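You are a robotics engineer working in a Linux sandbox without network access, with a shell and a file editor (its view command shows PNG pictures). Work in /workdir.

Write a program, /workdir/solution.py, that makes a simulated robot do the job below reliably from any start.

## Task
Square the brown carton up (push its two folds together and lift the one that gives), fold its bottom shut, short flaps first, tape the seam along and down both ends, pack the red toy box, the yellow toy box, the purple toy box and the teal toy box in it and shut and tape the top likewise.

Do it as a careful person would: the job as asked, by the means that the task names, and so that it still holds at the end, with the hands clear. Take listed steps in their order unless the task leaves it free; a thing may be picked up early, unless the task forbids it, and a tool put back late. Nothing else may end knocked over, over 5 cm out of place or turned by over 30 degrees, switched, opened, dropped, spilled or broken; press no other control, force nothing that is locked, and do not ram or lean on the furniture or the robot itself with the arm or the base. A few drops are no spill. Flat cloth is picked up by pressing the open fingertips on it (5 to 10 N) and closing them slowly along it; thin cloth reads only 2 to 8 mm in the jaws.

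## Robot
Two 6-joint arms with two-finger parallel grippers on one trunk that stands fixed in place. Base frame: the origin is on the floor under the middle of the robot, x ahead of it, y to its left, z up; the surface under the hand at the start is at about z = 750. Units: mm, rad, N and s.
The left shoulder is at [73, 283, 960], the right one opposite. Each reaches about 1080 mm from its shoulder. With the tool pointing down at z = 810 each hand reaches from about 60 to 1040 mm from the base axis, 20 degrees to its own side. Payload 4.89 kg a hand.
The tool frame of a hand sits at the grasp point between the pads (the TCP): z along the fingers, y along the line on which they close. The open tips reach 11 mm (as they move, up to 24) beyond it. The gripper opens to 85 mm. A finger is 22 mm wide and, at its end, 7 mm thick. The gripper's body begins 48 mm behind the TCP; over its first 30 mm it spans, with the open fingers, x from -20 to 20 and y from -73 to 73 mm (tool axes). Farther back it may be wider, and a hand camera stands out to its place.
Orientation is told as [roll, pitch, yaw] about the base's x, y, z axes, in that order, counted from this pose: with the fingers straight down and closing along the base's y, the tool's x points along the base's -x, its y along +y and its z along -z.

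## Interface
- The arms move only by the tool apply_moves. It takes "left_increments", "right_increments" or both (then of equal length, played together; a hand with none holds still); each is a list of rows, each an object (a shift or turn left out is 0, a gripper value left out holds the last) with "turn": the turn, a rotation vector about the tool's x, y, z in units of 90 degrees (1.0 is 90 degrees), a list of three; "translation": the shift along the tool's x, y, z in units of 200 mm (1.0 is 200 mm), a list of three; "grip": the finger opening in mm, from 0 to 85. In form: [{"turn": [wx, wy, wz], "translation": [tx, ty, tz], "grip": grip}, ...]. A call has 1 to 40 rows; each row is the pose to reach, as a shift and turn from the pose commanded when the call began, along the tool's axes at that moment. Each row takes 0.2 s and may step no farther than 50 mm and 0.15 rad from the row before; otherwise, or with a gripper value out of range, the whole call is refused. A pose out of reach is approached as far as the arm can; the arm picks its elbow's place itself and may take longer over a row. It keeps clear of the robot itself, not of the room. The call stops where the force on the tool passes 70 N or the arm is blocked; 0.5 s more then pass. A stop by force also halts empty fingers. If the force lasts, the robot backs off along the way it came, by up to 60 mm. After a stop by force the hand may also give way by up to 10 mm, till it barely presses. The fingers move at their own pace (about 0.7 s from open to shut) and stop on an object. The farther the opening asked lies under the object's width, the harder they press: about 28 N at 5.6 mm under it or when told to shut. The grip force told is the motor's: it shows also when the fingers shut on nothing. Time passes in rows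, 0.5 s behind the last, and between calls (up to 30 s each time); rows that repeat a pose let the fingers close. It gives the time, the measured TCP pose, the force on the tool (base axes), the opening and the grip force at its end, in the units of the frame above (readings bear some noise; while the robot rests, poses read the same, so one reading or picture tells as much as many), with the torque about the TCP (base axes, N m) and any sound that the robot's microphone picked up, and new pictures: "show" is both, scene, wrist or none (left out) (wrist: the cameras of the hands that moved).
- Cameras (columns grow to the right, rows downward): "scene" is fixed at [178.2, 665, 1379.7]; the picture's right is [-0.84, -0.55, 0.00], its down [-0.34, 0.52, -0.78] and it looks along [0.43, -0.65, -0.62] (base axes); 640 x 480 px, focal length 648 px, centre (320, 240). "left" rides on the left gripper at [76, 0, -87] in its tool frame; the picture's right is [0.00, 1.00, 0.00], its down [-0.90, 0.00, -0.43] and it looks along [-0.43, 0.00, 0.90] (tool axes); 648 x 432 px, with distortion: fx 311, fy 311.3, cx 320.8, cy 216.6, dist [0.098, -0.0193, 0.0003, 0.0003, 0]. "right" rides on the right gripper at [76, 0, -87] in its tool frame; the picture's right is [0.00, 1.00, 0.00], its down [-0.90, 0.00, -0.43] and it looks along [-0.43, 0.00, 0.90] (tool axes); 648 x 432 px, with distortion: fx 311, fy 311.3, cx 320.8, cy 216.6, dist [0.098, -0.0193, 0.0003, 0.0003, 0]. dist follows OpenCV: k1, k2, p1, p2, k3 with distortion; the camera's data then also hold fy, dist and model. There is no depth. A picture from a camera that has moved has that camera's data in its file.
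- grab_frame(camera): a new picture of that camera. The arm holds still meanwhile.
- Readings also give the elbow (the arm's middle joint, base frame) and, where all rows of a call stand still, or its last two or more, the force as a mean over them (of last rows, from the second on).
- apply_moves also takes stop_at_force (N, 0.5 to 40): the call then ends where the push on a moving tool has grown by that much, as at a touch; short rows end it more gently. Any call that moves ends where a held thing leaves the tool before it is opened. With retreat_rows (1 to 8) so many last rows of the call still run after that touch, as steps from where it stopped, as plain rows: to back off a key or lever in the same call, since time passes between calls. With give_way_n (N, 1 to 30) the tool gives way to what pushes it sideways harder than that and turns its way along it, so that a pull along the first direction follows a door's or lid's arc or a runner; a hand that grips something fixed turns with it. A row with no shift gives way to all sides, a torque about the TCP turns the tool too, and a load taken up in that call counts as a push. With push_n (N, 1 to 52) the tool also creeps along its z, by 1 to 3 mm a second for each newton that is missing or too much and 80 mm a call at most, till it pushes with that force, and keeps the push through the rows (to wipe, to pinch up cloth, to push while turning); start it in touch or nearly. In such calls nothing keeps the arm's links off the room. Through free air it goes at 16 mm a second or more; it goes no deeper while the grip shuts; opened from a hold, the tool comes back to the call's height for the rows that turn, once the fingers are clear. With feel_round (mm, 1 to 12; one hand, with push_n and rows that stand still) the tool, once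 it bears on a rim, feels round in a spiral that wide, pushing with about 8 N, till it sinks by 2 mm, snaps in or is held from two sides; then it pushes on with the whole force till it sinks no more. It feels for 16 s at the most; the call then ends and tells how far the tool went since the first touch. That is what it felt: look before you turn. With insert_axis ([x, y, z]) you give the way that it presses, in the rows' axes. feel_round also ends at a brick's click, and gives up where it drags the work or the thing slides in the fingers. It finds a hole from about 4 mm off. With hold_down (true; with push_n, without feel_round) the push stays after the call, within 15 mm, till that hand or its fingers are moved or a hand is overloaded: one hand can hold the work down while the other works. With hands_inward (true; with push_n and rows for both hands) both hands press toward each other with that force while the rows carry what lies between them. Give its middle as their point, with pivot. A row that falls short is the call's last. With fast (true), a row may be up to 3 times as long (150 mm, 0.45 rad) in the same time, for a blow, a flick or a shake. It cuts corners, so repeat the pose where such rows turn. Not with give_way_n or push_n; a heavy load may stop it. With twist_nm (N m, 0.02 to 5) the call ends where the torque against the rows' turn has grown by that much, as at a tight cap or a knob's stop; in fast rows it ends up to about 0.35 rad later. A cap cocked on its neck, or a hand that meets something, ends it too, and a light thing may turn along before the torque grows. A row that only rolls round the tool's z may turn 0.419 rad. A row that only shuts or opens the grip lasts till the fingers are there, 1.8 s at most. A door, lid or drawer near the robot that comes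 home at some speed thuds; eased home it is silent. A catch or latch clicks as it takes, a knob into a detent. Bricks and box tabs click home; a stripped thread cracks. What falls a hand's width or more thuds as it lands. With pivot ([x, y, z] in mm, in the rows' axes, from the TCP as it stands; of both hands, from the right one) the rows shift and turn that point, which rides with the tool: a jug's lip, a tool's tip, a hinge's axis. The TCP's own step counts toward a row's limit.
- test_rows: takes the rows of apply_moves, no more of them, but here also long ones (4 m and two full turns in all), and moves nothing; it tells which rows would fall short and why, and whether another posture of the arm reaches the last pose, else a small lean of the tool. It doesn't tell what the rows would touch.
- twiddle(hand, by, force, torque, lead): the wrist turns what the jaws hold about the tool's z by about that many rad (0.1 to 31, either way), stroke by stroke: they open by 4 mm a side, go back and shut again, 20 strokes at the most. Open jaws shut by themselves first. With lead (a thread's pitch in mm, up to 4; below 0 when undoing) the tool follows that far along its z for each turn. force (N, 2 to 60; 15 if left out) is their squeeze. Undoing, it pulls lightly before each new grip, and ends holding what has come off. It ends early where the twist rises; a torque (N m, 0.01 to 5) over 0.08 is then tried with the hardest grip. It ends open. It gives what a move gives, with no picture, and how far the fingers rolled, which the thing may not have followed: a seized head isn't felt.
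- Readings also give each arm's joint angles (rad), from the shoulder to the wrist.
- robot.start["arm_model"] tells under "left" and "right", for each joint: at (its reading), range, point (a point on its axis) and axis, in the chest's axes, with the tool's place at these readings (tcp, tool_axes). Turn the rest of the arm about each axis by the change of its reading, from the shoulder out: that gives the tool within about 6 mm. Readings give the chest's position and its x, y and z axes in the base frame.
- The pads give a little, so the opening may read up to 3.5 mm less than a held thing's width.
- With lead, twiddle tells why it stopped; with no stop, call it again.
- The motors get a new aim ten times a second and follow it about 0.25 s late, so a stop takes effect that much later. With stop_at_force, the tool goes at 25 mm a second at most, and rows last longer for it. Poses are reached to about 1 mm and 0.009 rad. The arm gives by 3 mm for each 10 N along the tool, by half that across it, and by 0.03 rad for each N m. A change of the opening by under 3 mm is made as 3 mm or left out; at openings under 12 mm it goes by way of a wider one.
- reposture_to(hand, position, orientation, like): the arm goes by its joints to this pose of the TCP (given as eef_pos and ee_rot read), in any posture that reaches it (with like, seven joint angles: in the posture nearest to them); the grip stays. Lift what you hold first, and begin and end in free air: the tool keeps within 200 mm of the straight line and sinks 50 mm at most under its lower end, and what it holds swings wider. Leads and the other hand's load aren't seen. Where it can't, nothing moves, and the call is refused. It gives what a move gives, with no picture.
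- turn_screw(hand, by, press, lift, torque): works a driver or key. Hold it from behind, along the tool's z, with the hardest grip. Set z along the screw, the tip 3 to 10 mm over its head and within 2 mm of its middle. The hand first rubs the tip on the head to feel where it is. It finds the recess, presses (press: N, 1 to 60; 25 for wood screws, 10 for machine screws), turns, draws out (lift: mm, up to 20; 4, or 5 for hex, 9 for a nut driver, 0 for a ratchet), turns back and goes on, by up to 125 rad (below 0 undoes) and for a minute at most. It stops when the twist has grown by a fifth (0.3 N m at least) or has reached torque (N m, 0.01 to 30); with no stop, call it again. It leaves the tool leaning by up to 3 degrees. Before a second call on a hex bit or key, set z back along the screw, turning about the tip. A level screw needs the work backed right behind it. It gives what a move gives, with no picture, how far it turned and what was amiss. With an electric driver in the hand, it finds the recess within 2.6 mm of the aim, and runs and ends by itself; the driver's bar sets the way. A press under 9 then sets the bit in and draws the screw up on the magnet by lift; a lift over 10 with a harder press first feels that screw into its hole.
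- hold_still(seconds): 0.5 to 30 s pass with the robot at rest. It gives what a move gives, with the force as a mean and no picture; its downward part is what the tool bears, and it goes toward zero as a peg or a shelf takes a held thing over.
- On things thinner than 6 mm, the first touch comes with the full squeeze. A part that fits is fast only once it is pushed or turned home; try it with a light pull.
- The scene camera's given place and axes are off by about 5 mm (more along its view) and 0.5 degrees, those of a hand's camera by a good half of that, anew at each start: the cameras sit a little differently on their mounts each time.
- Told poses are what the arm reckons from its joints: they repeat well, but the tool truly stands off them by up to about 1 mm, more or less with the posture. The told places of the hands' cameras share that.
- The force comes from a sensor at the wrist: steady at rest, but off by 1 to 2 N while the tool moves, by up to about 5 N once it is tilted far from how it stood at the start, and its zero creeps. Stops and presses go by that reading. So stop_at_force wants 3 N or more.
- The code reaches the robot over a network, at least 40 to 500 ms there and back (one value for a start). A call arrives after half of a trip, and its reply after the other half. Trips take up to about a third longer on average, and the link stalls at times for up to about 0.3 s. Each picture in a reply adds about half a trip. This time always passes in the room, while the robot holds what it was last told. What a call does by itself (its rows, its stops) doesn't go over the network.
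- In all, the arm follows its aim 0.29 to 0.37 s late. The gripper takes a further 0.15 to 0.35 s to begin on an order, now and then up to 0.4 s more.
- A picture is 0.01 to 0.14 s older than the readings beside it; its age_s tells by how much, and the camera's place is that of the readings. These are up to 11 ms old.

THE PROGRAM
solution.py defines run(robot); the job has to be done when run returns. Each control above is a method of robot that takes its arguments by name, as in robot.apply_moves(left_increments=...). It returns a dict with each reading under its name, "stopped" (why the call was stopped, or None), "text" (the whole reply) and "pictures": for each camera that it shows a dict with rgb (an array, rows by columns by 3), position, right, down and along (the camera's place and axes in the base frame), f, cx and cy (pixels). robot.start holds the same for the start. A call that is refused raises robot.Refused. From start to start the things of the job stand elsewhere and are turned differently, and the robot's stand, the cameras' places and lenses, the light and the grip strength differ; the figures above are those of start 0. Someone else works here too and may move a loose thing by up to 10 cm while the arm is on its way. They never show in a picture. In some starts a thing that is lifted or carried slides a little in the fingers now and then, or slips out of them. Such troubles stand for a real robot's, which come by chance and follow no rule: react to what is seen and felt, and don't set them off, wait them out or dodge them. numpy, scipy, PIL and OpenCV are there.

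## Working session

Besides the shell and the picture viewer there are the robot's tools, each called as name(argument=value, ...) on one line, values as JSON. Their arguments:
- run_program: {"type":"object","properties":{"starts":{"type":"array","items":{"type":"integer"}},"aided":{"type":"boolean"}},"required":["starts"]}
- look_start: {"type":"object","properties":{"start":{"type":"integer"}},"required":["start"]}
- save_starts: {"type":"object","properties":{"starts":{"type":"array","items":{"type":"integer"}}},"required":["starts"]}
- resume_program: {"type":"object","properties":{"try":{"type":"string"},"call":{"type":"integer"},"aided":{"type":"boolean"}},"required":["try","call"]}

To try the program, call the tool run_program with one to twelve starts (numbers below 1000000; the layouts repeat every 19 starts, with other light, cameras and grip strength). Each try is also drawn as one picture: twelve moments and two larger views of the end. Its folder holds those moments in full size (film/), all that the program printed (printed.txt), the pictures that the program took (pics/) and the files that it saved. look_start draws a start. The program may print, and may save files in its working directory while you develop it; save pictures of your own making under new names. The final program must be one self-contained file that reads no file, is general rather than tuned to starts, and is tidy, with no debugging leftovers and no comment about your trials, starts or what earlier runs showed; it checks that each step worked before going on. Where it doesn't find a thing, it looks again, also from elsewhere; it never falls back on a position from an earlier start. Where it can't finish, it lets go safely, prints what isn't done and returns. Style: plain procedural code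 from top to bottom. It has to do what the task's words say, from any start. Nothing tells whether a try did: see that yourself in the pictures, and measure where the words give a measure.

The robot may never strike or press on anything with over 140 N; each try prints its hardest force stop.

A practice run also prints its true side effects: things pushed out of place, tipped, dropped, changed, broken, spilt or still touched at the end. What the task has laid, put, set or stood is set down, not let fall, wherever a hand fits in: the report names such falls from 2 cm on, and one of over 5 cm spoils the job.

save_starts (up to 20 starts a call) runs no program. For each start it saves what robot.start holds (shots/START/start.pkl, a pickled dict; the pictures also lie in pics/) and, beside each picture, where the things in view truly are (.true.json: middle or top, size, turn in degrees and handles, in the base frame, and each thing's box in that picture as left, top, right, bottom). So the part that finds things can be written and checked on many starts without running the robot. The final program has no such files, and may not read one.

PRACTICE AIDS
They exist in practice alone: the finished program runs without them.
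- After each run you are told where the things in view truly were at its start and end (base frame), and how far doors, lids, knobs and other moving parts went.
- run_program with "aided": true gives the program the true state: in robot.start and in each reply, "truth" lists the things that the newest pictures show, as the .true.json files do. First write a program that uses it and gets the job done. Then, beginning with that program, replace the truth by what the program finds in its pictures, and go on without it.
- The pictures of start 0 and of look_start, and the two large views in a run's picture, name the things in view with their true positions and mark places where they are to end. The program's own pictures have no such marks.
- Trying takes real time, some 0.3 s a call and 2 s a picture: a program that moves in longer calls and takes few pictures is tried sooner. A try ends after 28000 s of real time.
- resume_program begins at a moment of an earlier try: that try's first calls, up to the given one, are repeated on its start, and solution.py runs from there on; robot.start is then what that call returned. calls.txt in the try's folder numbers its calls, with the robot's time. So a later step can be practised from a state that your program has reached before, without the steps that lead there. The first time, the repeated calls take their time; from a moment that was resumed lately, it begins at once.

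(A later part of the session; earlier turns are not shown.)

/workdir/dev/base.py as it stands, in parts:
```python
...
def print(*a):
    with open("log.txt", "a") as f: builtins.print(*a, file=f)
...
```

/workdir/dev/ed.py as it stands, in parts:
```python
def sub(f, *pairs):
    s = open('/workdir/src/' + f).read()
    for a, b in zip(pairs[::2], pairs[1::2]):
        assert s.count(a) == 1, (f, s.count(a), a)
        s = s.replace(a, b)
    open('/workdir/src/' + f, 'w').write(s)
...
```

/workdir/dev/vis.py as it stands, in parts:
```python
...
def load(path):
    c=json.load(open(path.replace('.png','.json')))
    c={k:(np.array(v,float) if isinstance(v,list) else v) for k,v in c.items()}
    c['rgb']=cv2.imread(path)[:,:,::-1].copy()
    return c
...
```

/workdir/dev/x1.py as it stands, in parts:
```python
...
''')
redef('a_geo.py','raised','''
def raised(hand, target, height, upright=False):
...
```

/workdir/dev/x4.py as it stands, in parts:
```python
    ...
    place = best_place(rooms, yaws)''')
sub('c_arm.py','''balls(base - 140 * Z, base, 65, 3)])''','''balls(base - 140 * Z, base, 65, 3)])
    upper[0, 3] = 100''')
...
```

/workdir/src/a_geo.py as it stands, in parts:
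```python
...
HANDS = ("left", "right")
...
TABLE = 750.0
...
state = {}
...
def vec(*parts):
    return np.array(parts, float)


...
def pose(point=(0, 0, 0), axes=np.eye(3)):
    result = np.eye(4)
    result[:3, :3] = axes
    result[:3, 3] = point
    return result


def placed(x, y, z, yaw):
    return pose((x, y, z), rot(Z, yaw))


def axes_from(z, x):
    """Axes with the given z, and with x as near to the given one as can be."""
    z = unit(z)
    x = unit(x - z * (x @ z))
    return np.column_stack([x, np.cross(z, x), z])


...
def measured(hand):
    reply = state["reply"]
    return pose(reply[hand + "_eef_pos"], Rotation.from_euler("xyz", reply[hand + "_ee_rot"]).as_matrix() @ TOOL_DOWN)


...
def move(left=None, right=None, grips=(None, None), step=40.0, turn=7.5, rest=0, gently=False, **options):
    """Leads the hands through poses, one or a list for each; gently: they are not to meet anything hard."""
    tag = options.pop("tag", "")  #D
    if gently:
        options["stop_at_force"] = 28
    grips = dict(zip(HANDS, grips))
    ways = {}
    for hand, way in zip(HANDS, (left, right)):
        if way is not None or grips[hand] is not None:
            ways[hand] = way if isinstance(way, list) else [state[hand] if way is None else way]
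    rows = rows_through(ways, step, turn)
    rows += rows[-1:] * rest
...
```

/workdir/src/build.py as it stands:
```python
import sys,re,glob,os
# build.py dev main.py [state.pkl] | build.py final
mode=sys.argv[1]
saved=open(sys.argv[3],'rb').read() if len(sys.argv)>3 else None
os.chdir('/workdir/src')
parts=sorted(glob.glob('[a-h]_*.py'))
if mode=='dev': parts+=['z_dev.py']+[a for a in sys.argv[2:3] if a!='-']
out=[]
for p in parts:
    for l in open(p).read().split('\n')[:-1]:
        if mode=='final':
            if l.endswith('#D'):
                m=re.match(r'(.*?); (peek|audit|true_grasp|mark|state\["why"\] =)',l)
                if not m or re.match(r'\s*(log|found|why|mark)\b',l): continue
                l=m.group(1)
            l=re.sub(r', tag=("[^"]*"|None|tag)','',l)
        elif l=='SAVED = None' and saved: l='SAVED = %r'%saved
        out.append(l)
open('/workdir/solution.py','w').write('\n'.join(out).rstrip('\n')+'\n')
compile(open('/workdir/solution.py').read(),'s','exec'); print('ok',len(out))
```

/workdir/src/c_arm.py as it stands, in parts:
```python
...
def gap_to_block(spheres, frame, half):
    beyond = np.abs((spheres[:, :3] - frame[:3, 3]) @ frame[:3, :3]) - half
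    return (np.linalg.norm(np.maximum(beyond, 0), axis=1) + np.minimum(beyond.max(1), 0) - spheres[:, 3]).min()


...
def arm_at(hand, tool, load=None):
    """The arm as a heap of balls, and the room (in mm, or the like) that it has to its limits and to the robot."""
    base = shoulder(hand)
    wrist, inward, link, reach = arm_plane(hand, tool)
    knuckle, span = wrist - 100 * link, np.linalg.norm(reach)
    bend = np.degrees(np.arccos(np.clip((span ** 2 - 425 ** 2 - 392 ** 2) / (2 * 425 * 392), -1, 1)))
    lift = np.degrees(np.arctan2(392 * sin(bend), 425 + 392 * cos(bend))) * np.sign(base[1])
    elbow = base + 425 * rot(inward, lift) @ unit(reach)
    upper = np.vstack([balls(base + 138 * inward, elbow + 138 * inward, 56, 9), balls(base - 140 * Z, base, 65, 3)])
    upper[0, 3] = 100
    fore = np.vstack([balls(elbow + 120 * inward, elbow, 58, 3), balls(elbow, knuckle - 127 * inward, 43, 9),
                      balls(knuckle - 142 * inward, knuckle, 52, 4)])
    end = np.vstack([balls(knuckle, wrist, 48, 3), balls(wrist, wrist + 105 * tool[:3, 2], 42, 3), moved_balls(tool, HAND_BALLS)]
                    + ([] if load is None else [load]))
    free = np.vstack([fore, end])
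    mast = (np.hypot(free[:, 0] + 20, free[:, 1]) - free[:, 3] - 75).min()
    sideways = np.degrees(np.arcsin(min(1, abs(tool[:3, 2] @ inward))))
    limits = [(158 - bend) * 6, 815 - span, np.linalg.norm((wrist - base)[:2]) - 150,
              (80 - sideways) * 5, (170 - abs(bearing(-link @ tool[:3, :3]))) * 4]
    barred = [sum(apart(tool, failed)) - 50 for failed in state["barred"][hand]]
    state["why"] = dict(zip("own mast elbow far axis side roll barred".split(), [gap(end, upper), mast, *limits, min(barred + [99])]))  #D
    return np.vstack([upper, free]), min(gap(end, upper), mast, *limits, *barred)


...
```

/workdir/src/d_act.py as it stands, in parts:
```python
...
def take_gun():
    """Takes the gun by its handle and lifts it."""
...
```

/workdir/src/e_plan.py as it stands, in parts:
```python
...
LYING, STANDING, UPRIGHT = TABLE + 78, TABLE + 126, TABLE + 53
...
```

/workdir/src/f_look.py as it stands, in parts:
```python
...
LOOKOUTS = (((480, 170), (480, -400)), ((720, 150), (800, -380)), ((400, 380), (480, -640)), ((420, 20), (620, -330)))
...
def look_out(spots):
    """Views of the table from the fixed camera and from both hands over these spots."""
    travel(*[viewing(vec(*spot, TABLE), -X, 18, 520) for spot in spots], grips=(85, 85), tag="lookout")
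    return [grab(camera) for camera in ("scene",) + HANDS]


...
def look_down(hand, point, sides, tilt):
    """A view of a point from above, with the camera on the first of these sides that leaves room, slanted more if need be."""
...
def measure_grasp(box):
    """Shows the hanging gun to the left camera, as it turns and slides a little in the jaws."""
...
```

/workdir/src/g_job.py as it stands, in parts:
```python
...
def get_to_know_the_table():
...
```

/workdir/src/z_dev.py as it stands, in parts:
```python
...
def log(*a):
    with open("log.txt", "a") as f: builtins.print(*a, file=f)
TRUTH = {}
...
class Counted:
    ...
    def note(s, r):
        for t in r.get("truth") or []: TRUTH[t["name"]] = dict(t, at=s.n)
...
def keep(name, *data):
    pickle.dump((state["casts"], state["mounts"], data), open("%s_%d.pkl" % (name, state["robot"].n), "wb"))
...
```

```bash
cd /workdir; cat src/e_plan.py src/f_look.py
```

```text
# ---------------------------------------------------------------- choosing places

LYING, STANDING, UPRIGHT = TABLE + 78, TABLE + 126, TABLE + 53
BLOCKS = {"leaflet": [(pose(-96 * Y + 150 * LEAFLET_SLOPE, axes_from(LEAFLET_SLOPE, X)), vec(210, 4, 152))],
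          "gun": [(pose(45 * X), vec(110, 62, 29)), (pose((-93, -17, 0)), vec(62, 12, 18))],
          **{toy: [(pose(), vec(26, 48, 20))] for toy in TOYS}}


def at_height(frame, height):
    return shifted(frame, Z * (height - frame[2, 3]))


def facing(box):
    """The same carton with its x axis toward the robot's right."""
    return box @ pose(axes=rot(Z, 180 if box[1, 0] > 0 else 0))


def obstacles(without=None, box=None):
    """The table and the things on it, as (frame, half size); the carton only if its frame is given."""
    things = [(frame @ part, half) for name, frame in state["places"].items() if name != without for part, half in BLOCKS.get(name, [])]
    if box is not None:
        things.append((box, vec(113, 128, 78) if box[2, 3] == LYING else vec(113, 78, 128)))
    return [(pose((600, 0, TABLE - 50)), vec(330, 900, 50))] + things


def known_table():
    """The sides of the area between the things, where the table is sure to be."""
    corners = [carried(frame, block(-half, half)) for frame, half in obstacles()[1:]]
    return ConvexHull(np.vstack(corners + [carried(state["places"]["flat"], FLAT_SHAPE[0])])[:, :2]).equations


def ground_room(box, depth, length=113):
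    """The room on the table round a carton of this half depth and half length."""
    corners = block((-length, -depth, 0), (length, depth, 0))[::2]
    rim = np.vstack([np.linspace(a, b, 10) for a, b in itertools.combinations(corners, 2)])
    rim = np.c_[carried(at_height(box, TABLE + 15), rim), np.zeros(len(rim))]
    feet = carried(box, block((-113, -78, 0), (113, 78, 0)))[:, :2]
    overhang = (feet @ state["table"][:, :2].T + state["table"][:, 2]).max()
    return min([gap_to_block(rim, *thing) + 10 for thing in obstacles()[1:]] + [30 - 2 * overhang])


def squaring_room(flat):
    flat = facing(flat)
    fold, tube = flat @ pose(-185 * X), at_height(flat @ pose((SLIDE - 75) * X), LYING)
    yield ground_room(flat, 126, 185)
    yield ground_room(tube, 126)
    for left, right in ((backstop(0), fold_pusher(0)), (backstop(0, 90), fold_pusher(90)), (backstop(0, 30), corner_fork(30, 14, 70)),
                        (backstop(SLIDE, 104), corner_fork(90, SLIDE + 30, 90))):
        yield room_at(fold @ left, fold @ right, obstacles()[1:])
    yield best_roll(tube, tube, 0)[0]


def best_roll(start, end, quarter):
    """The hands' first roll that leaves most room for a turn of the carton, as (room, roll)."""
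    def room(roll):
        pairs = [[box @ p for p in pair] for box, angle in ((start, roll), (end, roll + quarter)) for pair in (clamp(angle, 135), beside(angle))]
        return least((room_at(*pair, things) for pair in pairs), -20)

    things = obstacles()
    rolls = (-35, -45, -25, -55) if quarter else (15, 0, 30, -15, 45, -30)
    return max(((room(roll), roll) for roll in rolls), key=lambda option: option[0])


def rolled(box):
    """The carton's frame after a quarter roll."""
    if box[2, 3] != LYING:
        return at_height(box, LYING)
    return at_height(box, UPRIGHT if STANDING in state["taped"] else STANDING)


def rolling_room(box):
    box = facing(box)
    yield ground_room(box, 130)
    yield best_roll(box, rolled(box), 90)[0]
    if box[2, 3] == STANDING:
        yield best_roll(rolled(box), rolled(rolled(box)), 90)[0]


def closing_room(box):
    yield ground_room(box, 80)
    for ahead in (True, False):
        yield best_hold(box, ahead)[0]
    box = facing(box)
    out = near_end(box)
    for pair in ((on_short_flap(out, 0, 16), on_short_flap(-out, 0, 16)), (on_both_short_flaps(out, 90), on_long_flap(-out, 1, 0)),
                 (on_long_flap(out, -1, 0, 40), on_long_flap(-out, 1, 87))):
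        left, right = pair if out[0] < 0 else pair[::-1]
        yield room_at(box @ left, box @ right, obstacles())
    gun = state["places"]["gun"]
    yield gap_to_block(arm_at("right", gun @ gun_grasp(gun_tilt(gun)))[0], *obstacles(box=box)[-1]) + 10


def packing_room(box):
    yield ground_room(box, 80)
    for end, height in itertools.product((-1, 1), (0, 195)):
        yield room_at(box @ in_carton(33, height, end), resting("right"), obstacles()[1:])
    for colour in set(TOYS) & set(state["places"]):
        yield best_grasp(colour, box)[0] + 10


def least(rooms, floor):
    """The least of these rooms, 45 at the most; the rest are not worked out once one is under the floor."""
    result = 45
    for room in rooms:
        result = min(result, room)
        if result <= floor:
            break
    return result


def carrying_room(box, place):
    box, place = facing(box), facing(place)
    if box[2, 3] == TABLE:
        yield ground_room(between(box, place, 0.5), 126, 185) + 10
        yield min(room_at(*[frame @ p for p in on_flat(50)], obstacles()) for frame in (box, place))
    else:
        yield ground_room(between(box, place, 0.5), 130 if box[2, 3] == LYING else 80) + 20
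        yield best_roll(box, place, 0)[0] + 10


def best_place(rooms, yaws, enough=22):
    """Where the carton is to stand for the next step: where it is, unless another place leaves much more room."""
    box = state["box"]
    here = [box, box @ pose(axes=rot(Z, 180))]
    most, best = max(((least(rooms(place), -99), place) for place in here), key=lambda option: option[0])
    log("      here %.0f" % most)  #D
    if most >= enough:
        return best
    most += 5
    shifts = sorted(itertools.product(range(-180, 181, 20), repeat=2), key=lambda shift: np.hypot(*shift))
    for (dx, dy), yaw in itertools.product(shifts, yaws):
        place = placed(state["centre"][0] + dx, state["centre"][1] + dy, box[2, 3], yaw)
        room = least(itertools.chain(rooms(place), carrying_room(box, place)), most)
        if room > most:
            most, best = room + 1, place
    log("      best %.0f" % most, best[:3, 3], "%.0f" % bearing(best[:3, 0]))  #D
    return best


# ---------------------------------------------------------------- finding things

LOOKOUTS = (((480, 170), (480, -400)), ((720, 150), (800, -380)), ((400, 380), (480, -640)), ((420, 20), (620, -330)))
GOOD = {"flat": 0.8, "gun": 0.72, "leaflet": 0.7, **{toy: 0.85 for toy in TOYS}}


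def find_in(views, name):
    if name == "leaflet":
        return find_leaflet(views)
    finder = {"flat": find_flat, "gun": find_gun}.get(name, lambda view: find_toy(view, name))
    return max((finder(view) for view in views), key=lambda found: found[0])


def look_out(spots):
    """Views of the table from the fixed camera and from both hands over these spots."""
    travel(*[viewing(vec(*spot, TABLE), -X, 18, 520) for spot in spots], grips=(85, 85), tag="lookout")
    return [grab(camera) for camera in ("scene",) + HANDS]


def survey(names):
    """Looks over the table from one pair of places after another, till these things are seen well."""
    names = list(names)
    for spots in LOOKOUTS:
        views = look_out(spots)
        for name in names[:]:
            quality, frame = find_in(views, name)
            found(name, quality, frame)  #D
            if quality >= GOOD[name]:
                state["places"][name] = frame
                names.remove(name)
        if not names:
            return
    raise Trouble("the %s is nowhere to be seen" % NAMES[names[0]])


def glance():
    """Notes the new place of a loose thing that someone has moved."""
    views = look_out(LOOKOUTS[0])
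    for name in set(state["places"]) - {"leaflet"}:
        quality, frame = find_in(views, name)
        if quality >= GOOD[name] and 20 < apart(state["places"][name], frame)[0] < 200:
            state["places"][name] = frame
            log("      GLANCE"); found(name, quality, frame)  #D


def look_down(hand, point, sides, tilt):
    """A view of a point from above, with the camera on the first of these sides that leaves room, slanted more if need be."""
    other, things = HANDS[hand == "left"], obstacles(box=state.get("box"))
    options = [{hand: viewing(point, heading(side), tilt + more, distance), other: resting(other)}
               for more in (0, 12, 24) for distance in (400, 340) for side in sides]
    travel(**max(options, key=lambda option: min(20, room_at(**option, things=things))), grips=(85, 85), tag="look down")
    return grab(hand)


def locate(name, hand):
    """Looks at a thing from close by; searches for it if it is gone."""
    for tilt, side in ((12, 180), (12, 180), (28, 140), (28, 220), (38, 180)):
        if name not in state["places"]:
            survey([name])
        last = state["places"].pop(name)
        quality, frame = find_in([look_down(hand, last[:3, 3], (side, side - 40, side + 40), tilt)], name)
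        found(name, quality, frame)  #D
        if quality >= GOOD[name]:
            state["places"][name] = frame
            if apart(last, frame)[0] < 30:
                return frame
    raise Trouble("the %s is not seen clearly" % NAMES[name])


def calibrate(hand, name):
    """Sees one thing from opposite sides; half the difference is how far the camera sits off its told place."""
    for tilt in (0, 15, 25):
        point = state["places"][name][:3, 3]
        views = [look_down(hand, point, [side], tilt) for side in (90, 270)]
        (first, a), (second, b) = [find_in([view], name) for view in views]
        found(name, first, a); found(name, second, b)  #D
        if min(first, second) >= 0.88 and apart(a, b)[0] < 22:
            state["mounts"][hand] = (b - a)[:3, 3] @ views[0]["camera"][:3, :3] / 2
            log("      mount", hand, state["mounts"][hand])  #D
            return
        locate(name, hand)
    raise Trouble("the %s camera could not be checked" % hand)


def check_in_place(name, hand, colour, shape):
    """Looks once more at a thing from just over it."""
    move_hand(hand, state[hand], rest=3, tag=None)
    view, expected = grab(hand), state["places"][name]
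    results = [refine([(view, patches(view, colour, glare)[0])], expected, shape) for glare in (False, True)]
    quality, frame = max(results, key=lambda result: result[0])
    found(name, quality, frame)  #D
    if quality < 0.55 or apart(frame, expected)[0] > 9 or apart(frame, expected)[1] > 6:
        raise Trouble("the %s has been moved" % NAMES[name])


def measure_grasp(box):
    """Shows the hanging gun to the left camera, as it turns and slides a little in the jaws."""
    def model(numbers):
        grasp = shifted(gun_grasp(numbers[0]), vec(numbers[1], 0, numbers[2]))
        return measured("right") @ np.linalg.inv(grasp), TAPE_SHAPE + GUN_SHAPE[1:]

    gun, things = box @ gun_at(0, 130, 88), obstacles()
    options = [viewing(carried(gun, vec(50, -20, 0)), rot(Z, swing) @ -facing(box)[:3, 0], tilt, 300)
               for swing in (0, 12, -12) for tilt in (78, 68, 58)]
    travel(max(options, key=lambda option: min(25, room_at(option, gun @ gun_hold(), things, gun))), gun @ gun_hold(),
           height=box[2, 3] + 320, grips=(85, None), step=30, turn=6, tag="show")
    view = grab("left")
    quality, numbers = fit([(view, coloured(view, "red") | coloured(view, "tape"))], model, vec(42, 0, 0), (4, 4, 3))
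    state["held"]["grasp"] = np.linalg.inv(model(numbers)[0]) @ measured("right")
    log("      grasp %.2f" % quality, numbers); true_grasp()  #D
    if quality < 0.4 or np.any(np.abs(numbers - vec(42, 0, 0)) > (10, 18, 12)):
        raise Trouble("the tape gun sits badly in the fingers")


def carton_sights():
    """The carton as both hands see it from its ends."""
    if state["views"] is None:
        box, things, poses = facing(state["box"]), obstacles(), {}
        for hand, out in zip(HANDS, (-X, X)):
            options = [{**{other: resting(other) for other in HANDS}, hand: box @ viewing(0 * Z, rot(Z, -out[0] * swing) @ out, tilt, 390)}
                       for tilt in (54, 46, 38) for swing in (15, 30, 0, 45)]
            poses[hand] = max(options, key=lambda option: min(25, room_at(**option, things=things)))[hand]
        travel(**poses, grips=(85, 85), tag="look at carton")
        state["views"] = [grab(hand) for hand in HANDS]
    return [(view, coloured(view, "card")) for view in state["views"]]


def shows_tape(view, box, spot):
    """Tells whether the carton's middle line is more orange at a spot than the card beside it, or shines."""
    at = pixels(view, carried(box, spot + np.outer((-12, 12, -42, 42), Y))).astype(np.float32)[None]
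    saturation, value = [cv2.remap(view[key], at, None, cv2.INTER_LINEAR)[0] for key in ("saturation", "value")]
    return saturation[:2].min() > saturation[2:].max() + 0.07 or value[:2].min() > 1.15 * value[2:].max()


def find_carton(forms):
    """Finds the carton in one of these forms, (height, shape), and tells which it has."""
    for _ in range(4):
        sights, last = carton_sights(), facing(state["box"])
        results = [refine(sights, at_height(last, height), shape) for height, shape in forms]
        if max(result[0] for result in results) < 0.8:
            views = state["views"] + [grab("scene")]
            yaws = bearing(last[:3, 0]) + np.arange(-75, 76, 15)
            for i, (height, shape) in enumerate(forms):
                guesses = [find(view, "card", shape, height, yaws)[1] for view in views]
                tries = [refine(sights, guess, shape) for guess in guesses if guess is not None]
                results[i] = max(tries + [results[i]], key=lambda result: result[0])
        best = int(np.argmax([support(sights, frame, shape) for (_, frame), (_, shape) in zip(results, forms)]))
        quality, state["box"] = results[best][0], facing(results[best][1])
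        log("      carton", best, " ".join("%.2f/%.0f" % (r[0], support(sights, r[1], f[1]) / 100) for r, f in zip(results, forms))); audit(False)  #D
        if quality >= 0.75 and apart(at_height(last, 0), at_height(state["box"], 0))[0] < 60:
            return best
        state["views"] = None
    raise Trouble("the carton is not seen as it should be")
```

```bash
cd /workdir; cat src/g_job.py src/z_dev.py src/t2.py; cat dev/sum.sh dev/ed.py dev/pic.py dev/mont.py
```

```text
# ---------------------------------------------------------------- the steps and their checks

def get_to_know_the_table():
    survey(NAMES)
    for hand, middle in zip(HANDS, ((450, 150), (480, -100))):
        calibrate(hand, min(TOYS, key=lambda toy: np.linalg.norm(state["places"][toy][:2, 3] - middle)))
    state["table"] = known_table()
    state["box"] = state["places"].pop("flat")
    state["centre"] = state["box"][:2, 3]


def knows_the_table():
    return "box" in state


def tube_form(angle):
    return (TABLE, FLAT_SHAPE) if angle < 8 else (TABLE + 1 + 77 * sin(angle), tube_shape(angle))


def is_square():
    """Measures the angle at which the short walls stand."""
    def model(numbers):
        height, shape = tube_form(max(8, numbers[3]))
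        return placed(*numbers[:2], height, numbers[2]), shape

    angles = (0, 30, 60, 90, 120)
    state["angle"] = angles[find_carton([tube_form(angle) for angle in angles])]
    if state["angle"]:
        box = state["box"]
        numbers = fit(carton_sights(), model, np.r_[box[:2, 3], bearing(box[:3, 0]), state["angle"]], (8, 8, 3, 10))[1]
        state["box"], state["angle"] = model(numbers)[0], numbers[3]
        log("      angle %.1f" % state["angle"]); audit(False)  #D
    if abs(state["angle"] - 90) > 15:
        return False
    state["box"] = at_height(state["box"], LYING)
    return True


def square_up():
    """Does the next of these: make room for the flat carton, pop it open, bend it square."""
    angle, box = state["angle"], facing(state["box"])
    fold = at_height(box, TABLE) @ pose(-(110 + 75 * cos(angle)) * X)
    if angle >= 8:
        bend_square(fold, angle)
        state["box"] = box @ pose((SLIDE - 75 * cos(angle)) * X)
        return
    state["box"] = facing(best_place(squaring_room, (-90, -80, -70, -100, -60), -5))
    if sum(apart(box, state["box"])) > 1:
        drag_flat(box, state["box"])
    else:
        pop_open(fold)


def shape_at(height):
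    """The squared carton's shape when its middle is at this height."""
    if height != LYING:
        return carton_shape(*state["lids"][height], height == STANDING)
    if STANDING in state["taped"]:
        return [part @ rot(X, 90).T for part in carton_shape(0, 0, 0, False)]
    return tube_shape(state["angle"])


def look_again(*other_heights):
    find_carton([(height, shape_at(height)) for height in (state["box"][2, 3],) + other_heights])


def make_room(rooms, yaws):
    """Carries the carton to a place with room for the next step, if need be; tells its frame for that step."""
    glance()
    look_again()
    place = best_place(rooms, yaws)
    start, end = state["box"], facing(place)
    if sum(apart(start, end)) > 1:
        roll = best_roll(start, end, 0)[1]
        turn_carton(start, end, roll, roll)
        state["box"] = end
        look_again()
        if apart(state["box"], end)[0] > 28 or apart(state["box"], end)[1] > 6:
            raise Trouble("the carton did not come along")
    return state["box"] @ pose(axes=rot(Z, 0 if place[1, 0] < 0 else 180))


def stands(height):
    if state["box"][2, 3] != height:
        look_again(rolled(state["box"])[2, 3])
    return state["box"][2, 3] == height


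def roll_over():
    box = facing(make_room(rolling_room, (-90, -80, -100, -70, -110, -55, -40)))
    roll = best_roll(box, rolled(box), 90)[1]
    turn_carton(box, rolled(box), roll, roll + 90)


def is_folded():
    """Measures the angles of the long flaps."""
    def model(numbers):
        return placed(*numbers[:2], height, numbers[2]), carton_shape(short, *np.clip(numbers[3:], 0, 90), height == STANDING)

    height = state["box"][2, 3]
    lids = [(0, 0, 0), (86, 43, 43), (86, 0, 43), (86, 43, 0), (90, 90, 90)]
    short, *angles = lids[find_carton([(height, carton_shape(*lid, height == STANDING)) for lid in lids])]
    box = state["box"]
    numbers = fit(carton_sights(), model, np.r_[box[:2, 3], bearing(box[:3, 0]), angles], (3, 3, 1, 8, 8))[1]
    state["box"], state["lids"][height] = model(numbers)[0], (short, *np.clip(numbers[3:], 0, 90))
    log("      lid", short, numbers[3:]); audit(False)  #D
    return min(numbers[3:]) > 24


def closing_place():
    return make_room(closing_room, (-130, -120, -140, -110, 150, 135, 165))


def fold_shut():
    box = facing(closing_place())
    _, far, near = state["lids"][box[2, 3]]
    if max(far, near) <= 24:
        fold_flaps(box)
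    else:
        fold_last_flap(box, 1 if far < near else -1, min(far, near))


def is_taped():
    height = state["box"][2, 3]
    if not is_folded():
        return False
    keep("tape", state["box"], state["lids"][height], state["views"])  #D
    box, views = state["box"], state["views"]
    seam = [any(shows_tape(view, box, vec(along, 0, LID)) for view in views) for along in range(-100, 101, 20)]
    ends = [shows_tape(view, box, 112 * out + (LID - down) * Z) for view, out in zip(views, (-X, X)) for down in (12, 24, 36)]
    log("      tape", "".join("01"[int(s)] for s in ends[2::-1] + seam + ends[3:]))  #D
    if min(state["lids"][height]) > 75 and all(seam + ends):
        state["taped"].add(height)
    return height in state["taped"]


def tape():
    if min(state["lids"][state["box"][2, 3]]) <= 24:
        return fold_shut()
    box = closing_place()
    take_gun()
    if gun_tilt(state["held"]["from"]) < 35:
        turn_in_jaws(gun_tilt(state["held"]["from"]))
    measure_grasp(box)
    tape_seam(box)
    travel(resting("left"))
    move(right=gun_pose(box, 0, 130, 55), step=25, turn=6, tag="over box")
    put_back()


def gun_is_back():
    if "gun's place" in state:
        distance, angle = apart(locate("gun", "right"), state["gun's place"])
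        if distance < 30 and angle < 18:
            del state["gun's place"]
    return "gun's place" not in state


def fetch_gun():
    take_gun()
    put_back()


def is_packed(colour):
    if colour in state["places"]:
        return False
    box = state["box"]
    view = look_down("left", box[:3, 3], (180, 140, 220), 0)
    inside = outline(view, box, [block((-108, -73, 50), (108, 73, 50))], (0, 0), view["seen"].shape[::-1]) > 127
    keep("pack", colour, box, view); log("      inside", (inside & patches(view, colour, False)[0]).sum())  #D
    return (inside & patches(view, colour, False)[0]).sum() > 1200


def pack(colour):
    box = facing(make_room(packing_room, (-90, -110, -130, -70)))
    take_toy(colour, box)
    stow_toy(box, TOYS.index(colour))


def back_off():
    """Draws both hands back, sets down what they hold and takes them clear."""
    for hand in HANDS[::-1]:
        attempt(move_hand, hand, state[hand] @ pose(-45 * Z), step=15)
    if state["held"]:
        attempt(put_back)
    attempt(travel, resting("left"), resting("right"))


def attempt(action, *arguments, **options):
    try:
        action(*arguments, **options)
    except (Trouble, state["robot"].Refused) as trouble:
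        print("Trouble:", trouble)
        log("TROUBLE in back off", trouble)  #D


def until(check, action):
    """Acts till the check holds; tells whether it does."""
    for tries_left in range(6, -1, -1):
        try:
            if check():
                return True
            if tries_left:
                action()
        except (Trouble, state["robot"].Refused) as trouble:
            print("Trouble:", trouble)
            log("TROUBLE", trouble); peek("scene", "left", "right")  #D
            back_off()
    return False


def run(robot):
    robot = Counted(robot)  #D
    state.clear()
    state.update(robot=robot, reply=robot.start, heard="", held=None, views=None, casts={}, mounts={}, places={},
                 barred={hand: [] for hand in HANDS}, lids={STANDING: (0, 0, 0), UPRIGHT: (0, 0, 0)}, taped=set())
    state.update({hand: measured(hand) for hand in HANDS})
    restore()  #D
    steps = [("find the things on the table", knows_the_table, get_to_know_the_table),
             ("square the carton up", is_square, square_up),
             ("stand it bottom up", partial(stands, STANDING), roll_over),
             ("fold its bottom shut", is_folded, fold_shut),
             ("tape its bottom", is_taped, tape),
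             ("put the tape gun back", gun_is_back, fetch_gun),
             ("turn the carton over", partial(stands, UPRIGHT), roll_over),
             *[("pack the " + NAMES[toy], partial(is_packed, toy), partial(pack, toy)) for toy in TOYS],
             ("fold its top shut", is_folded, fold_shut),
             ("tape its top", is_taped, tape),
             ("put the tape gun back", gun_is_back, fetch_gun)]
    steps = steps[state.get("step", 0):]; first = state.get("step", 0)  #D
    for number, (name, check, action) in enumerate(steps):
        if not until(check, action):
            print("Not done:", "; ".join(step[0] for step in steps[number:]))
            log("FAILED", name)  #D
            break
        print("Done:", name)
        state["step"] = first + number + 1; mark(name)  #D
    attempt(travel, resting("left"), resting("right"))


# ---- development only
import builtins, pickle, time
np.set_printoptions(precision=1, suppress=True, linewidth=200)
def log(*a):
    with open("log.txt", "a") as f: builtins.print(*a, file=f)
TRUTH = {}
SAID = set()
SAVED = None
class Counted:
    def __init__(s, robot): s.r = robot; s.n = 0; s.start = robot.start; s.Refused = robot.Refused; s.note(robot.start)
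    def note(s, r):
        for t in r.get("truth") or []: TRUTH[t["name"]] = dict(t, at=s.n)
    def __getattr__(s, name):
        def call(**k):
            s.n += 1; r = getattr(s.r, name)(**k); s.note(r); return r
        return call
def mark(name):
    keep = {k: v for k, v in state.items() if k not in ("robot", "reply", "views", "left", "right")}
    keep["n"] = state["robot"].n
    pickle.dump(keep, open("state_%d.pkl" % state["robot"].n, "wb")); log("==== #%d t%.0f cpu%.0f %s" % (state["robot"].n, state["reply"]["time"], time.process_time(), name))
def keep(name, *data):
    pickle.dump((state["casts"], state["mounts"], data), open("%s_%d.pkl" % (name, state["robot"].n), "wb"))
def restore():
    if SAVED: 
        keep = pickle.loads(SAVED); state["robot"].n = keep.pop("n"); state.update(keep)
def report(tag, hands=HANDS, last=True):
    r = state["reply"]
    known = ("time", "left_", "right_", "chest", "pictures", "truth", "left joints", "right joints", "stopped in", "hardest press", "stops so far")
    extra = [l for l in r["text"].split("\n") if l and not l.startswith(known)]
    if not ((last and tag is not None) or extra or r["stopped"]): return
    s = "#%d t%.0f %s" % (state["robot"].n, r["time"], tag)
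    f = lambda v, p="%.0f": ",".join(p % x for x in v)
    for h in hands:
        M = measured(h); d, a = apart(M, state[h])
        s += " | %s %s%s F%s w%.0f" % (h[0].upper(), f(M[:3, 3]), " e%.0f/%.1f" % (d, a) if d > 2 or a > 0.8 else "", f(force(h)), opening(h))
    if r["stopped"]: s += " STOP " + str(r["stopped"]).replace("the force on the tool changed by as much as was asked", "touch").replace("stopped in ", "").replace("the commanded pose is now the measured one", "[sync]")[:150]
    if extra: s += " TXT " + " / ".join(extra)[:200]
    log(s)
def flaps(n0):
    return " ".join("%s%s=%d" % (n.split()[2][0], n.split()[3][0].upper(), t["now"]) for n, t in sorted(TRUTH.items(), key=lambda k: k[0].split()[::-1]) if "now" in t and t["at"] > n0 and (abs(t["now"]) > 2 or "wall" in n))
def peek(*cams):
    if not TRUTH: return
    n0 = state["robot"].n
    for c in cams or ("scene",): state["robot"].grab_frame(camera=c)
    log("      peek #%d" % state["robot"].n, flaps(n0 - 2))
def true_place(name, n0):
    t = TRUTH.get({"flat": "brown carton", "gun": "red tape gun"}.get(name, NAMES[name]))
    if not t or t["at"] <= n0: return None
    return np.array(t["centre"]) + (75 * heading(t["yaw"]) if name == "flat" else 0), t["yaw"], t["tilt"]
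def off(name, frame, t):
    per = 360 if name == "gun" else 180
    return "%.1f,%.1f,%.1f" % (*(frame[:2, 3] - t[0][:2]), (bearing(frame[:3, 0]) - t[1] + per / 2) % per - per / 2) + (" tilt %d" % t[2] if t[2] else "")
def found(name, q, frame):
    t = true_place(name, state["robot"].n - 3)
    log("      found %s %.2f" % (name, q), "-" if frame is None else "%.0f,%.0f,%.0f" % (*frame[:2, 3], bearing(frame[:3, 0])), "err " + off(name, frame, t) if t and frame is not None else "")
def audit(grab=True):
    """belief against truth"""
    if not TRUTH: return
    n0 = state["robot"].n
    if grab:
        for c in ("scene", "left", "right"): state["robot"].grab_frame(camera=c)
    else: n0 -= 3
    s = "      audit #%d" % state["robot"].n
    W = {n.split()[2]: np.array(t["centre"]) for n, t in TRUTH.items() if n.endswith("wall") and t["at"] > n0}
    c = TRUTH.get("brown carton")
    if c and c["at"] > n0: W["front"] = np.array(c["centre"])
    if "box" in state:
        box = facing(state["box"]); mid = [(W[a] + W[b]) / 2 for a, b in (("left", "right"), ("front", "back")) if a in W and b in W]
        if mid: s += " box err %s" % ((box[:3, 3] - mid[0]) @ box[:3, :3])
        if "left" in W and "right" in W: s += " %.1f" % ((bearing(box[:3, 0]) - bearing(W["right"] - W["left"]) + 90) % 180 - 90)
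        s += " " + flaps(n0)
    for name, frame in state["places"].items():
        t = true_place(name, n0)
        if t and (np.linalg.norm(frame[:2, 3] - t[0][:2]) > 22 or (t[2] and name != "leaflet")) and off(name, frame, t) not in SAID:
            s += " MOVED %s %s" % (name, off(name, frame, t)); SAID.add(off(name, frame, t))
    log(s)
def true_grasp():
    """where the roller truly is, against the belief, in the gun's frame"""
    if not TRUTH or not holds_gun(): return
    state["robot"].grab_frame(camera="right"); t = TRUTH["red tape gun"]; Gi = gun_hold() @ np.linalg.inv(measured("right"))
    c, hd = [carried(Gi, p) for p in (t["centre"], t["handles"][0])]
    a = np.degrees(np.arctan2(hd[2] - c[2], c[0] - hd[0])); log("      gun in hand #%d" % state["robot"].n, c, hd, "tilt %.1f roller z %.1f" % (a, c[2] - 139 * sin(a)), t["at"] - state["robot"].n)
def run(robot):
    begin(robot)
    box = placed(568.2, -205, STANDING, 150)
    state["held"] = {"hand": "right", "name": "gun", "width": 20}
    move(right=gun_pose(box, 0, 110, 88), step=25, turn=6); true_grasp()
    out = []
    G = box @ gun_at(0, 110, 88)
    for swing, tilt, d in ((0, 70, 300), (-30, 70, 300), (30, 60, 280), (0, 80, 260)):
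        P = viewing(carried(G, vec(60, -10, 0)), rot(Z, swing) @ facing(box)[:3, 0] * -1, tilt, d)
        log(room_at(P, state["right"], obstacles(), G), state["why"])
        if room_at(P, state["right"], obstacles(), G) < 0: continue
        travel(P); r = state["robot"].grab_frame(camera="left")
        out.append((measured("right"), r["pictures"]["left"], TRUTH["red tape gun"]))
    pickle.dump(out, open("gun.pkl", "wb"))
#!/bin/bash
# summary of the last n runs
for d in $(ls -d /workdir/runs/*/ | tail -${1:-1}); do echo "## $(basename $d): $(grep '====' $d/log.txt | tail -1)"; grep -h "${2:-TROUBLE\|MOVED\|STOP}" $d/log.txt | grep -v "held thing left" | cut -c1-${3:-170} | head -${4:-6}; done
def sub(f, *pairs):
    s = open('/workdir/src/' + f).read()
    for a, b in zip(pairs[::2], pairs[1::2]):
        assert s.count(a) == 1, (f, s.count(a), a)
        s = s.replace(a, b)
    open('/workdir/src/' + f, 'w').write(s)
def redef(f, name, text):
    import re
    s = open('/workdir/src/' + f).read()
    m = re.search(r'^def %s\(.*?(?=^\S|\Z)' % name, s, re.S | re.M)
    m = re.search(r'^def %s\(.*?\n\n\n' % name, s + '\n\n', re.S | re.M)
    assert m, name
    s = s[:m.start()] + (text.strip('\n') + '\n\n\n' if text else '') + s[m.end():]
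    open('/workdir/src/' + f, 'w').write(s)
import glob,json,sys
exec(''.join(open(f).read() for f in sorted(glob.glob('/workdir/src/[a-h]_*.py'))))
from PIL import Image
np.set_printoptions(precision=1,suppress=True,linewidth=200)
state.update(casts={},mounts={})
def picture(f):
    j=json.load(open(f[:-4]+'.json')); j=dict(j); j['rgb']=np.array(Image.open(f).convert('RGB')); return j
import sys,glob
from PIL import Image, ImageDraw
# mont.py out cols scale files...
out,cols,sc=sys.argv[1],int(sys.argv[2]),float(sys.argv[3])
fs=sys.argv[4:]
ims=[Image.open(f).convert('RGB') for f in fs]
w=int(max(i.width for i in ims)*sc);h=int(max(i.height for i in ims)*sc)
W=Image.new('RGB',(w*cols,h*((len(ims)+cols-1)//cols)))
for k,(i,f) in enumerate(zip(ims,fs)):
    i=i.resize((int(i.width*sc),int(i.height*sc)),Image.LANCZOS)
    ImageDraw.Draw(i).text((3,3),f.split('/')[-1],fill=(255,255,0))
    W.paste(i,((k%cols)*w,(k//cols)*h))
W.save('/workdir/view/'+out+'.png')
```

```bash
cd /workdir; for d in $(ls -d runs/05[5-9]*/ runs/06*/); do n=$(grep -c "slipped" $d/log.txt 2>/dev/null); [ "$n" != "0" ] && [ -n "$n" ] && { echo "## $d"; grep -B2 "slipped" $d/log.txt | cut -c1-170; }; done 2>/dev/null | head -80; du -sh runs; df -h . | tail -1
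```

```text
## runs/063_start0/
#491 t994 lift | R 464,-599,807 e2/0.2 F-0,-2,-6 w22
#492 t996 lift | R 463,-598,950 F-0,-2,-1 w0 STOP row 8 (right hand): the held thing left the tool; [sync]
TROUBLE the tape gun slipped out of the fingers
## runs/065_start12/
      gun in hand #144 [-5.3  1.3  2.1] [-98.7 -16.7  -1.5] tilt -2.2 roller z 7.5 0
#145 t306 to level | L 321,580,1160 F-0,-0,-0 w0 | R 426,-547,1033 F1,0,-1 w0 STOP row 5 (right hand): the held thing left the tool; [sync]
TROUBLE the tape gun slipped out of the fingers
## runs/065_start3/
#229 t474 other away | L 321,580,1120 F0,-0,-0 w85
#230 t480 over place | R 893,-419,1147 F-0,0,1 w0 STOP row 25 (right hand): the held thing left the tool; [sync] TXT heard: thud, thud
TROUBLE the tape gun slipped out of the fingers
--
#474 t936 lift | L 486,220,810 F-0,-0,-1 w51
#475 t938 over carton | L 524,155,985 F-0,-0,-1 w45 STOP row 10 (left hand): the held thing left the tool; [sync] TXT heard: thud
TROUBLE the teal toy box slipped out of the fingers
## runs/065_start5/
#336 t737 lift | L 311,67,810 F-0,-0,-1 w51
#337 t741 over carton | L 402,-104,985 F-1,0,-0 w45 STOP row 16 (left hand): the held thing left the tool; [sync] TXT heard: thud
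TROUBLE the red toy box slipped out of the fingers
2.0G	runs
/dev/vda        252G  3.5G   78G   5% /
```

```bash
cd /workdir; ls runs/063_start0/ runs/063_start0/pics | tail -30; tail -30 runs/063_start0/log.txt | cut -c1-200; cat runs/063_start0/printed.txt | tail -8
```

```text
552_right.json
552_right.png
555_right.json
555_right.png
562_left.json
562_left.png
563_right.json
563_right.png
566_right.json
566_right.png
567_scene.json
567_scene.png
568_left.json
568_left.png
569_right.json
569_right.png
616_scene.json
616_scene.png
617_left.json
617_left.png
618_right.json
618_right.png
625_right.json
625_right.png
642_left.json
642_left.png
643_right.json
643_right.png
646_right.json
646_right.png
#568 t1128 None | R 354,-74,924 e2/1.0 F-6,0,-4 w22 TXT heard: rip
      [123, -38, 22] d -4.9 F [ 5.7 -0.5  0.6] w22.4
#569 t1129 None | R 354,-74,910 e2/0.9 F-6,-0,-4 w22 TXT heard: snap, rip
      [123, -51, 22] d -5.0 F [ 5.5 -0.3  0.7] w22.4
#570 t1130 None | R 354,-73,898 e2/0.9 F-6,-0,-5 w22 TXT heard: rip
      [123, -64, 22] d -5.0 F [5.3 0.1 0.4] w22.4
TROUBLE the tape broke off
      peek #573 fB=90 lB=89 bT=89 fT=90 lT=89 rT=89 bW=90 lW=90 rW=90
#574 t1132  | R 312,-79,909 F-2,-4,-5 w22
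#575 t1134  | L 621,-282,898 F-3,0,2 w85
#577 t1141 other away | L 320,580,1120 F-0,-0,1 w85
      route 5 room 35 Relbow
#578 t1147 over place | R 405,-386,1130 F-1,-0,-6 w22 TXT heard: snap
#579 t1152 over place | R 469,-597,836 F-1,-2,-6 w22
      gun in hand #580 [ 4.6 -0.7  0.6] [-88.  -17.2  -1. ] tilt -1.0 roller z 3.1 0
#581 t1154 free | R 469,-597,793 F-0,-3,-6 w22
      felt 7.9 at 19.2
#592 t1169 open | R 469,-598,776 F-1,-3,-1 w46
#593 t1171 up | R 468,-598,894 F-0,-3,-2 w46
#594 t1174  | L 320,580,1120 F-1,1,2 w85 | R 320,-580,1120 F-0,-1,-2 w46
#596 t1181 look at carton | L 392,-186,1003 F-2,1,2 w85 | R 674,-462,1003 F0,1,0 w85
      carton 4 0.72/344 0.93/486 0.80/412 0.95/503 0.96/506
      audit #598 box err [ 0.6 -0.3  1. ] 0.3 bB=90 bT=89 fT=90 lT=89 rT=89 bW=90 lW=90 rW=90
      lid 90 [91.6 88.6]
      audit #598 box err [ 0.6 -0.3  1. ] 0.3 bB=90 bT=89 fT=90 lT=89 rT=89 bW=90 lW=90 rW=90
==== #598 t1181 cpu86 tape its top
#600 t1187 look down | L 320,580,1120 F-1,0,1 w85 | R 506,-570,1073 F-1,-0,-1 w85
      found gun 0.92 535,-568,11 err 3.2,0.7,0.6
==== #601 t1187 cpu86 put the tape gun back
#602 t1190  | L 320,580,1120 F-1,1,2 w85 | R 321,-580,1119 F-1,-1,-2 w85
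Done: pack the yellow toy box
Done: pack the purple toy box
Done: pack the teal toy box
Done: fold its top shut
Trouble: the tape gun slipped out of the fingers
Trouble: the tape broke off
Done: tape its top
Done: put the tape gun back
```

```bash
cd /workdir; ls runs/065_start8/ runs/065_start8/film; grep -n -B6 -A3 "robot's body" runs/065_start8/log.txt | cut -c1-220 | head -40
```

```text
runs/065_start8/:
calls.txt
film
film.png
log.txt
pack_393.pkl
pack_427.pkl
pack_461.pkl
pack_494.pkl
pics
printed.txt
solution.py
state_14.pkl
state_143.pkl
state_257.pkl
state_259.pkl
state_358.pkl
state_393.pkl
state_427.pkl
state_461.pkl
state_48.pkl
state_494.pkl
state_562.pkl
state_673.pkl
state_675.pkl
state_84.pkl
tape_143.pkl
tape_257.pkl
tape_562.pkl
tape_673.pkl

runs/065_start8/film:
00_0s.png
01_50s.png
02_132s.png
03_203s.png
04_296s.png
05_455s.png
06_599s.png
07_682s.png
08_815s.png
09_944s.png
10_1132s.png
11_1281s.png
268-#301 t589 look at carton | L 267,50,1027 F-0,-1,0 w85 | R 407,-318,1027 F-1,-1,1 w85
269-      carton 0 0.96/747
270-      audit #303 box err [-0.4 -1.1 -0.5] 0.3 bB=89 fB=90 rB=89 bW=90 lW=89 rW=89
271-      here 33
272-#304 t593 beside | L 319,41,884 F-2,-3,0 w0 | R 438,-277,884 F-2,-1,1 w0
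273-      audit #307 box err [-0.4 -1.1 -0.5] 0.3 bB=89 fB=90 bW=90 lW=89 rW=89
274:#308 t595 near | L 321,35,861 F-2,-2,0 w0 | R 434,-271,854 F-2,-1,1 w0 TXT left hand out of reach, approached as far as the arm can: row 3 (row 3: the arm would meet the robot's body; short by 8.0 mm and 0.0 rad)
275:#309 t596 near | L 321,35,862 F-2,-2,0 w0 | R 435,-270,849 F-2,-0,1 w0 TXT left hand out of reach, approached as far as the arm can: row 1 (row 1: the arm would meet the robot's body; short by 9.0 mm and 0.0 rad)
276:#310 t597 near | L 321,35,862 F-2,-2,0 w0 | R 434,-269,847 F-2,-1,0 w0 TXT left hand out of reach, approached as far as the arm can: row 1 (row 1: the arm would meet the robot's body; short by 9.0 mm and 0.0 rad)
277:#311 t598 near | L 321,35,862 F-2,-2,0 w0 | R 434,-269,846 F-2,-1,1 w0 TXT left hand out of reach, approached as far as the arm can: row 1 (row 1: the arm would meet the robot's body; short by 9.0 mm and 0.0 rad)
278:#312 t599 near | L 321,35,862 F-2,-2,0 w0 | R 434,-269,845 F-1,-1,1 w0 TXT left hand out of reach, approached as far as the arm can: row 1 (row 1: the arm would meet the robot's body; short by 9.0 mm and 0.0 rad)
279-TROUBLE the left arm does not reach its way
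280-      peek #315 bB=89 fB=90 bW=90 lW=89 rW=89
281-#316 t600  | R 423,-309,863 F-2,-0,1 w0
```

```bash
cd /workdir; python3 dev/mont.py a 2 1 runs/065_start8/film/04_296s.png runs/065_start8/film/06_599s.png; python3 -c "
from PIL import Image; print(Image.open('/workdir/view/a.png').size)"
```

```text
(1280, 400)
```

View /workdir/view/a.png

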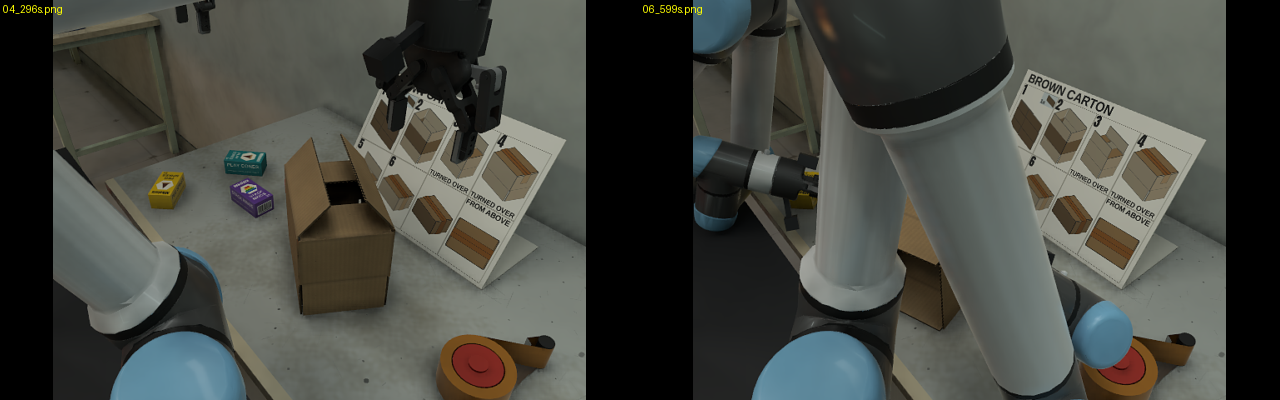

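```bash
cd /workdir; ls runs/065_start8/pics | grep left.json | sed -n 14,40p | tr '\n' ' '; cat > dev/q6.py <<'E'
from pic import *
state.update(barred={h:[] for h in HANDS})
for f in sorted(glob.glob('/workdir/runs/065_start8/pics/*_left.json')):
    j=json.load(open(f)); p=np.array(j['position'])
    r,d,a=[np.array(j[k]) for k in ('right','down','along')]
    Ct=np.column_stack([[0,1,0],[-0.90,0,-0.43],[-0.43,0,0.90]]); Ct/=np.linalg.norm(Ct,axis=0)
    R=np.column_stack([r,d,a])@Ct.T; t=p-R@vec(76,0,-87)
    if np.linalg.norm(t-vec(321,35,862))<15:
        T=pose(t,axes_from(R[:,2],R[:,0])); print(f,t,R[:,2]); B,room=arm_at('left',T); print(room,state['why']); print(B[12:36]); break
E
cd dev; python3 q6.py
```

```text
089_left.json 101_left.json 105_left.json 108_left.json 113_left.json 123_left.json 128_left.json 168_left.json 172_left.json 175_left.json 197_left.json 206_left.json 291_left.json 296_left.json 300_left.json 303_left.json 307_left.json 316_left.json 320_left.json 330_left.json 334_left.json 337_left.json 341_left.json 349_left.json 356_left.json 360_left.json 363_left.json /workdir/runs/065_start8/pics/349_left.json [320.5  35.9 860.7] [ 0.8 -0.5 -0.4]
55.35355596072776 {'own': np.float64(57.224651574471125), 'mast': np.float64(93.3451944815641), 'elbow': np.float64(55.35355596072776), 'far': np.float64(592.8316939765031), 'axis': np.float64(125.42321783334484), 'side': np.float64(337.1017500605676), 'roll': np.float64(549.1315863354532), 'barred': 99}
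[[ 199.1  105.1 1236.6   58. ]
 [ 242.1  146.9 1236.6   58. ]
 [ 285.1  188.8 1236.6   58. ]
 [ 285.1  188.8 1236.6   43. ]
 [ 273.8  199.1 1190.    43. ]
 [ 262.5  209.5 1143.4   43. ]
 [ 251.2  219.8 1096.9   43. ]
 [ 239.9  230.1 1050.3   43. ]
 [ 228.7  240.5 1003.8   43. ]
 [ 217.4  250.8  957.2   43. ]
 [ 206.1  261.2  910.7   43. ]
 [ 194.8  271.5  864.1   43. ]
 [ 205.5  282.   864.1   52. ]
 [ 171.6  249.   864.1   52. ]
 [ 137.7  215.9  864.1   52. ]
 [ 103.8  182.9  864.1   52. ]
 [ 103.8  182.9  864.1   48. ]
 [ 117.8  168.5  909.9   48. ]
 [ 131.8  154.1  955.7   48. ]
 [ 131.8  154.1  955.7   42. ]
 [ 172.8  128.5  935.1   42. ]
 [ 213.7  102.8  914.5   42. ]
 [ 314.1   19.   869.1   16. ]
 [ 326.8   52.9  852.3   16. ]]
```

View /workdir/shots/8/pics/000_scene.png

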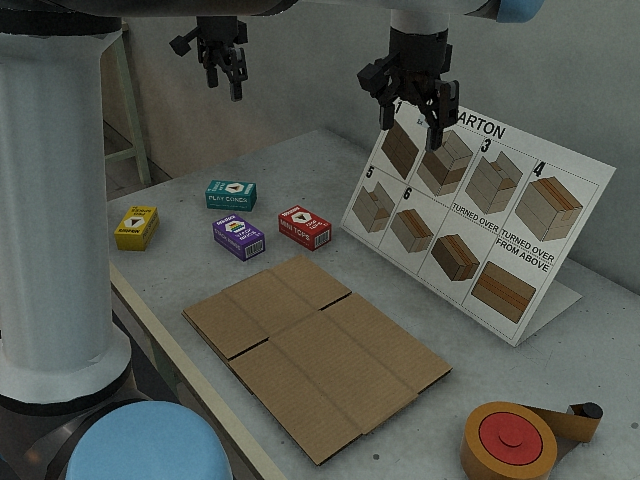

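```bash
cd /workdir; cat > dev/x5.py <<'E'
from ed import *
sub('c_arm.py',
'''    mast = (np.hypot(free[:, 0] + 20, free[:, 1]) - free[:, 3] - 75).min()
''','''    mast = min((np.hypot(free[:, 0] + 20, free[:, 1]) - free[:, 3] - 75).min(), gap_to_block(free, pose(TABLE * Z), (170, 600, 68)))
''')
sub('a_geo.py','''    tag = options.pop("tag", "")  #D
''','''    tag = state["tag"] = options.pop("tag", "")  #D
''')
sub('z_dev.py','''            s.n += 1; r = getattr(s.r, name)(**k); s.note(r); return r
''','''            if name == "apply_moves" and FAULTS and state["held"] and (state["held"]["name"], state["tag"]) == FAULTS[0][:2]:
                return s.slip(k, FAULTS.pop(0)[2])
            s.n += 1; r = getattr(s.r, name)(**k); s.note(r); return r
''','''def mark(name):''','''    def slip(s, k, part):
        hand = state["held"]["hand"]; w = state["held"]["width"]
        n = max(1, int(round(part * len(k[hand + "_increments"]))))
        c = {key: (v[:n] + [v[n - 1]] * 4 if key.endswith("_increments") else v) for key, v in k.items() if key != "stop_at_force"}
        c[hand + "_increments"] = [dict(r, grip=w + 7.0) if i >= n - 3 else r for i, r in enumerate(c[hand + "_increments"])]
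        s.n += 2; a = s.r.apply_moves(**c); r = s.r.apply_moves(**{hand + "_increments": [{"grip": 0.0 if w < 30 else 45.0}] * 5})
        r["stopped"] = "row %d: the held thing left the tool; the commanded pose is now the measured one" % n
        log("INJECTED at", r[hand + "_eef_pos"]); return r
def mark(name):''','SAVED = None\n','SAVED = None\nFAULTS = []\n')
E
cd dev; python3 x5.py; cd ../src; cat > t3.py <<'E'
def run(robot):
    robot = Counted(robot)
    state.clear()
    state.update(robot=robot, reply=robot.start, heard="", held=None, views=None, casts={}, mounts={}, places={},
                 barred={hand: [] for hand in HANDS}, lids={STANDING: (0, 0, 0), UPRIGHT: (0, 0, 0)}, taped=set())
    state.update({hand: measured(hand) for hand in HANDS})
    get_to_know_the_table()
    rnd = np.random.default_rng(int(abs(state["box"][0, 3]) * 100))
    FAULTS.append(("gun", "show", rnd.uniform(0.25, 0.8)))
    box = placed(*state["centre"], STANDING, -130)
    try:
        take_gun()
        measure_grasp(box)
    except Trouble as t: log("TROUBLE", t)
    mark("dropped")
    views = look_out(LOOKOUTS[0])
    t = TRUTH["red tape gun"]; log("GUN", t, state["gun's place"][:3, 3])
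    v = look_down("right", np.r_[t["centre"][:2], 779], (180, 140, 220), 12)
    keep("gun", views + [v], TRUTH["red tape gun"])
E
python3 build.py dev t3.py
```

```text
ok 1634
```

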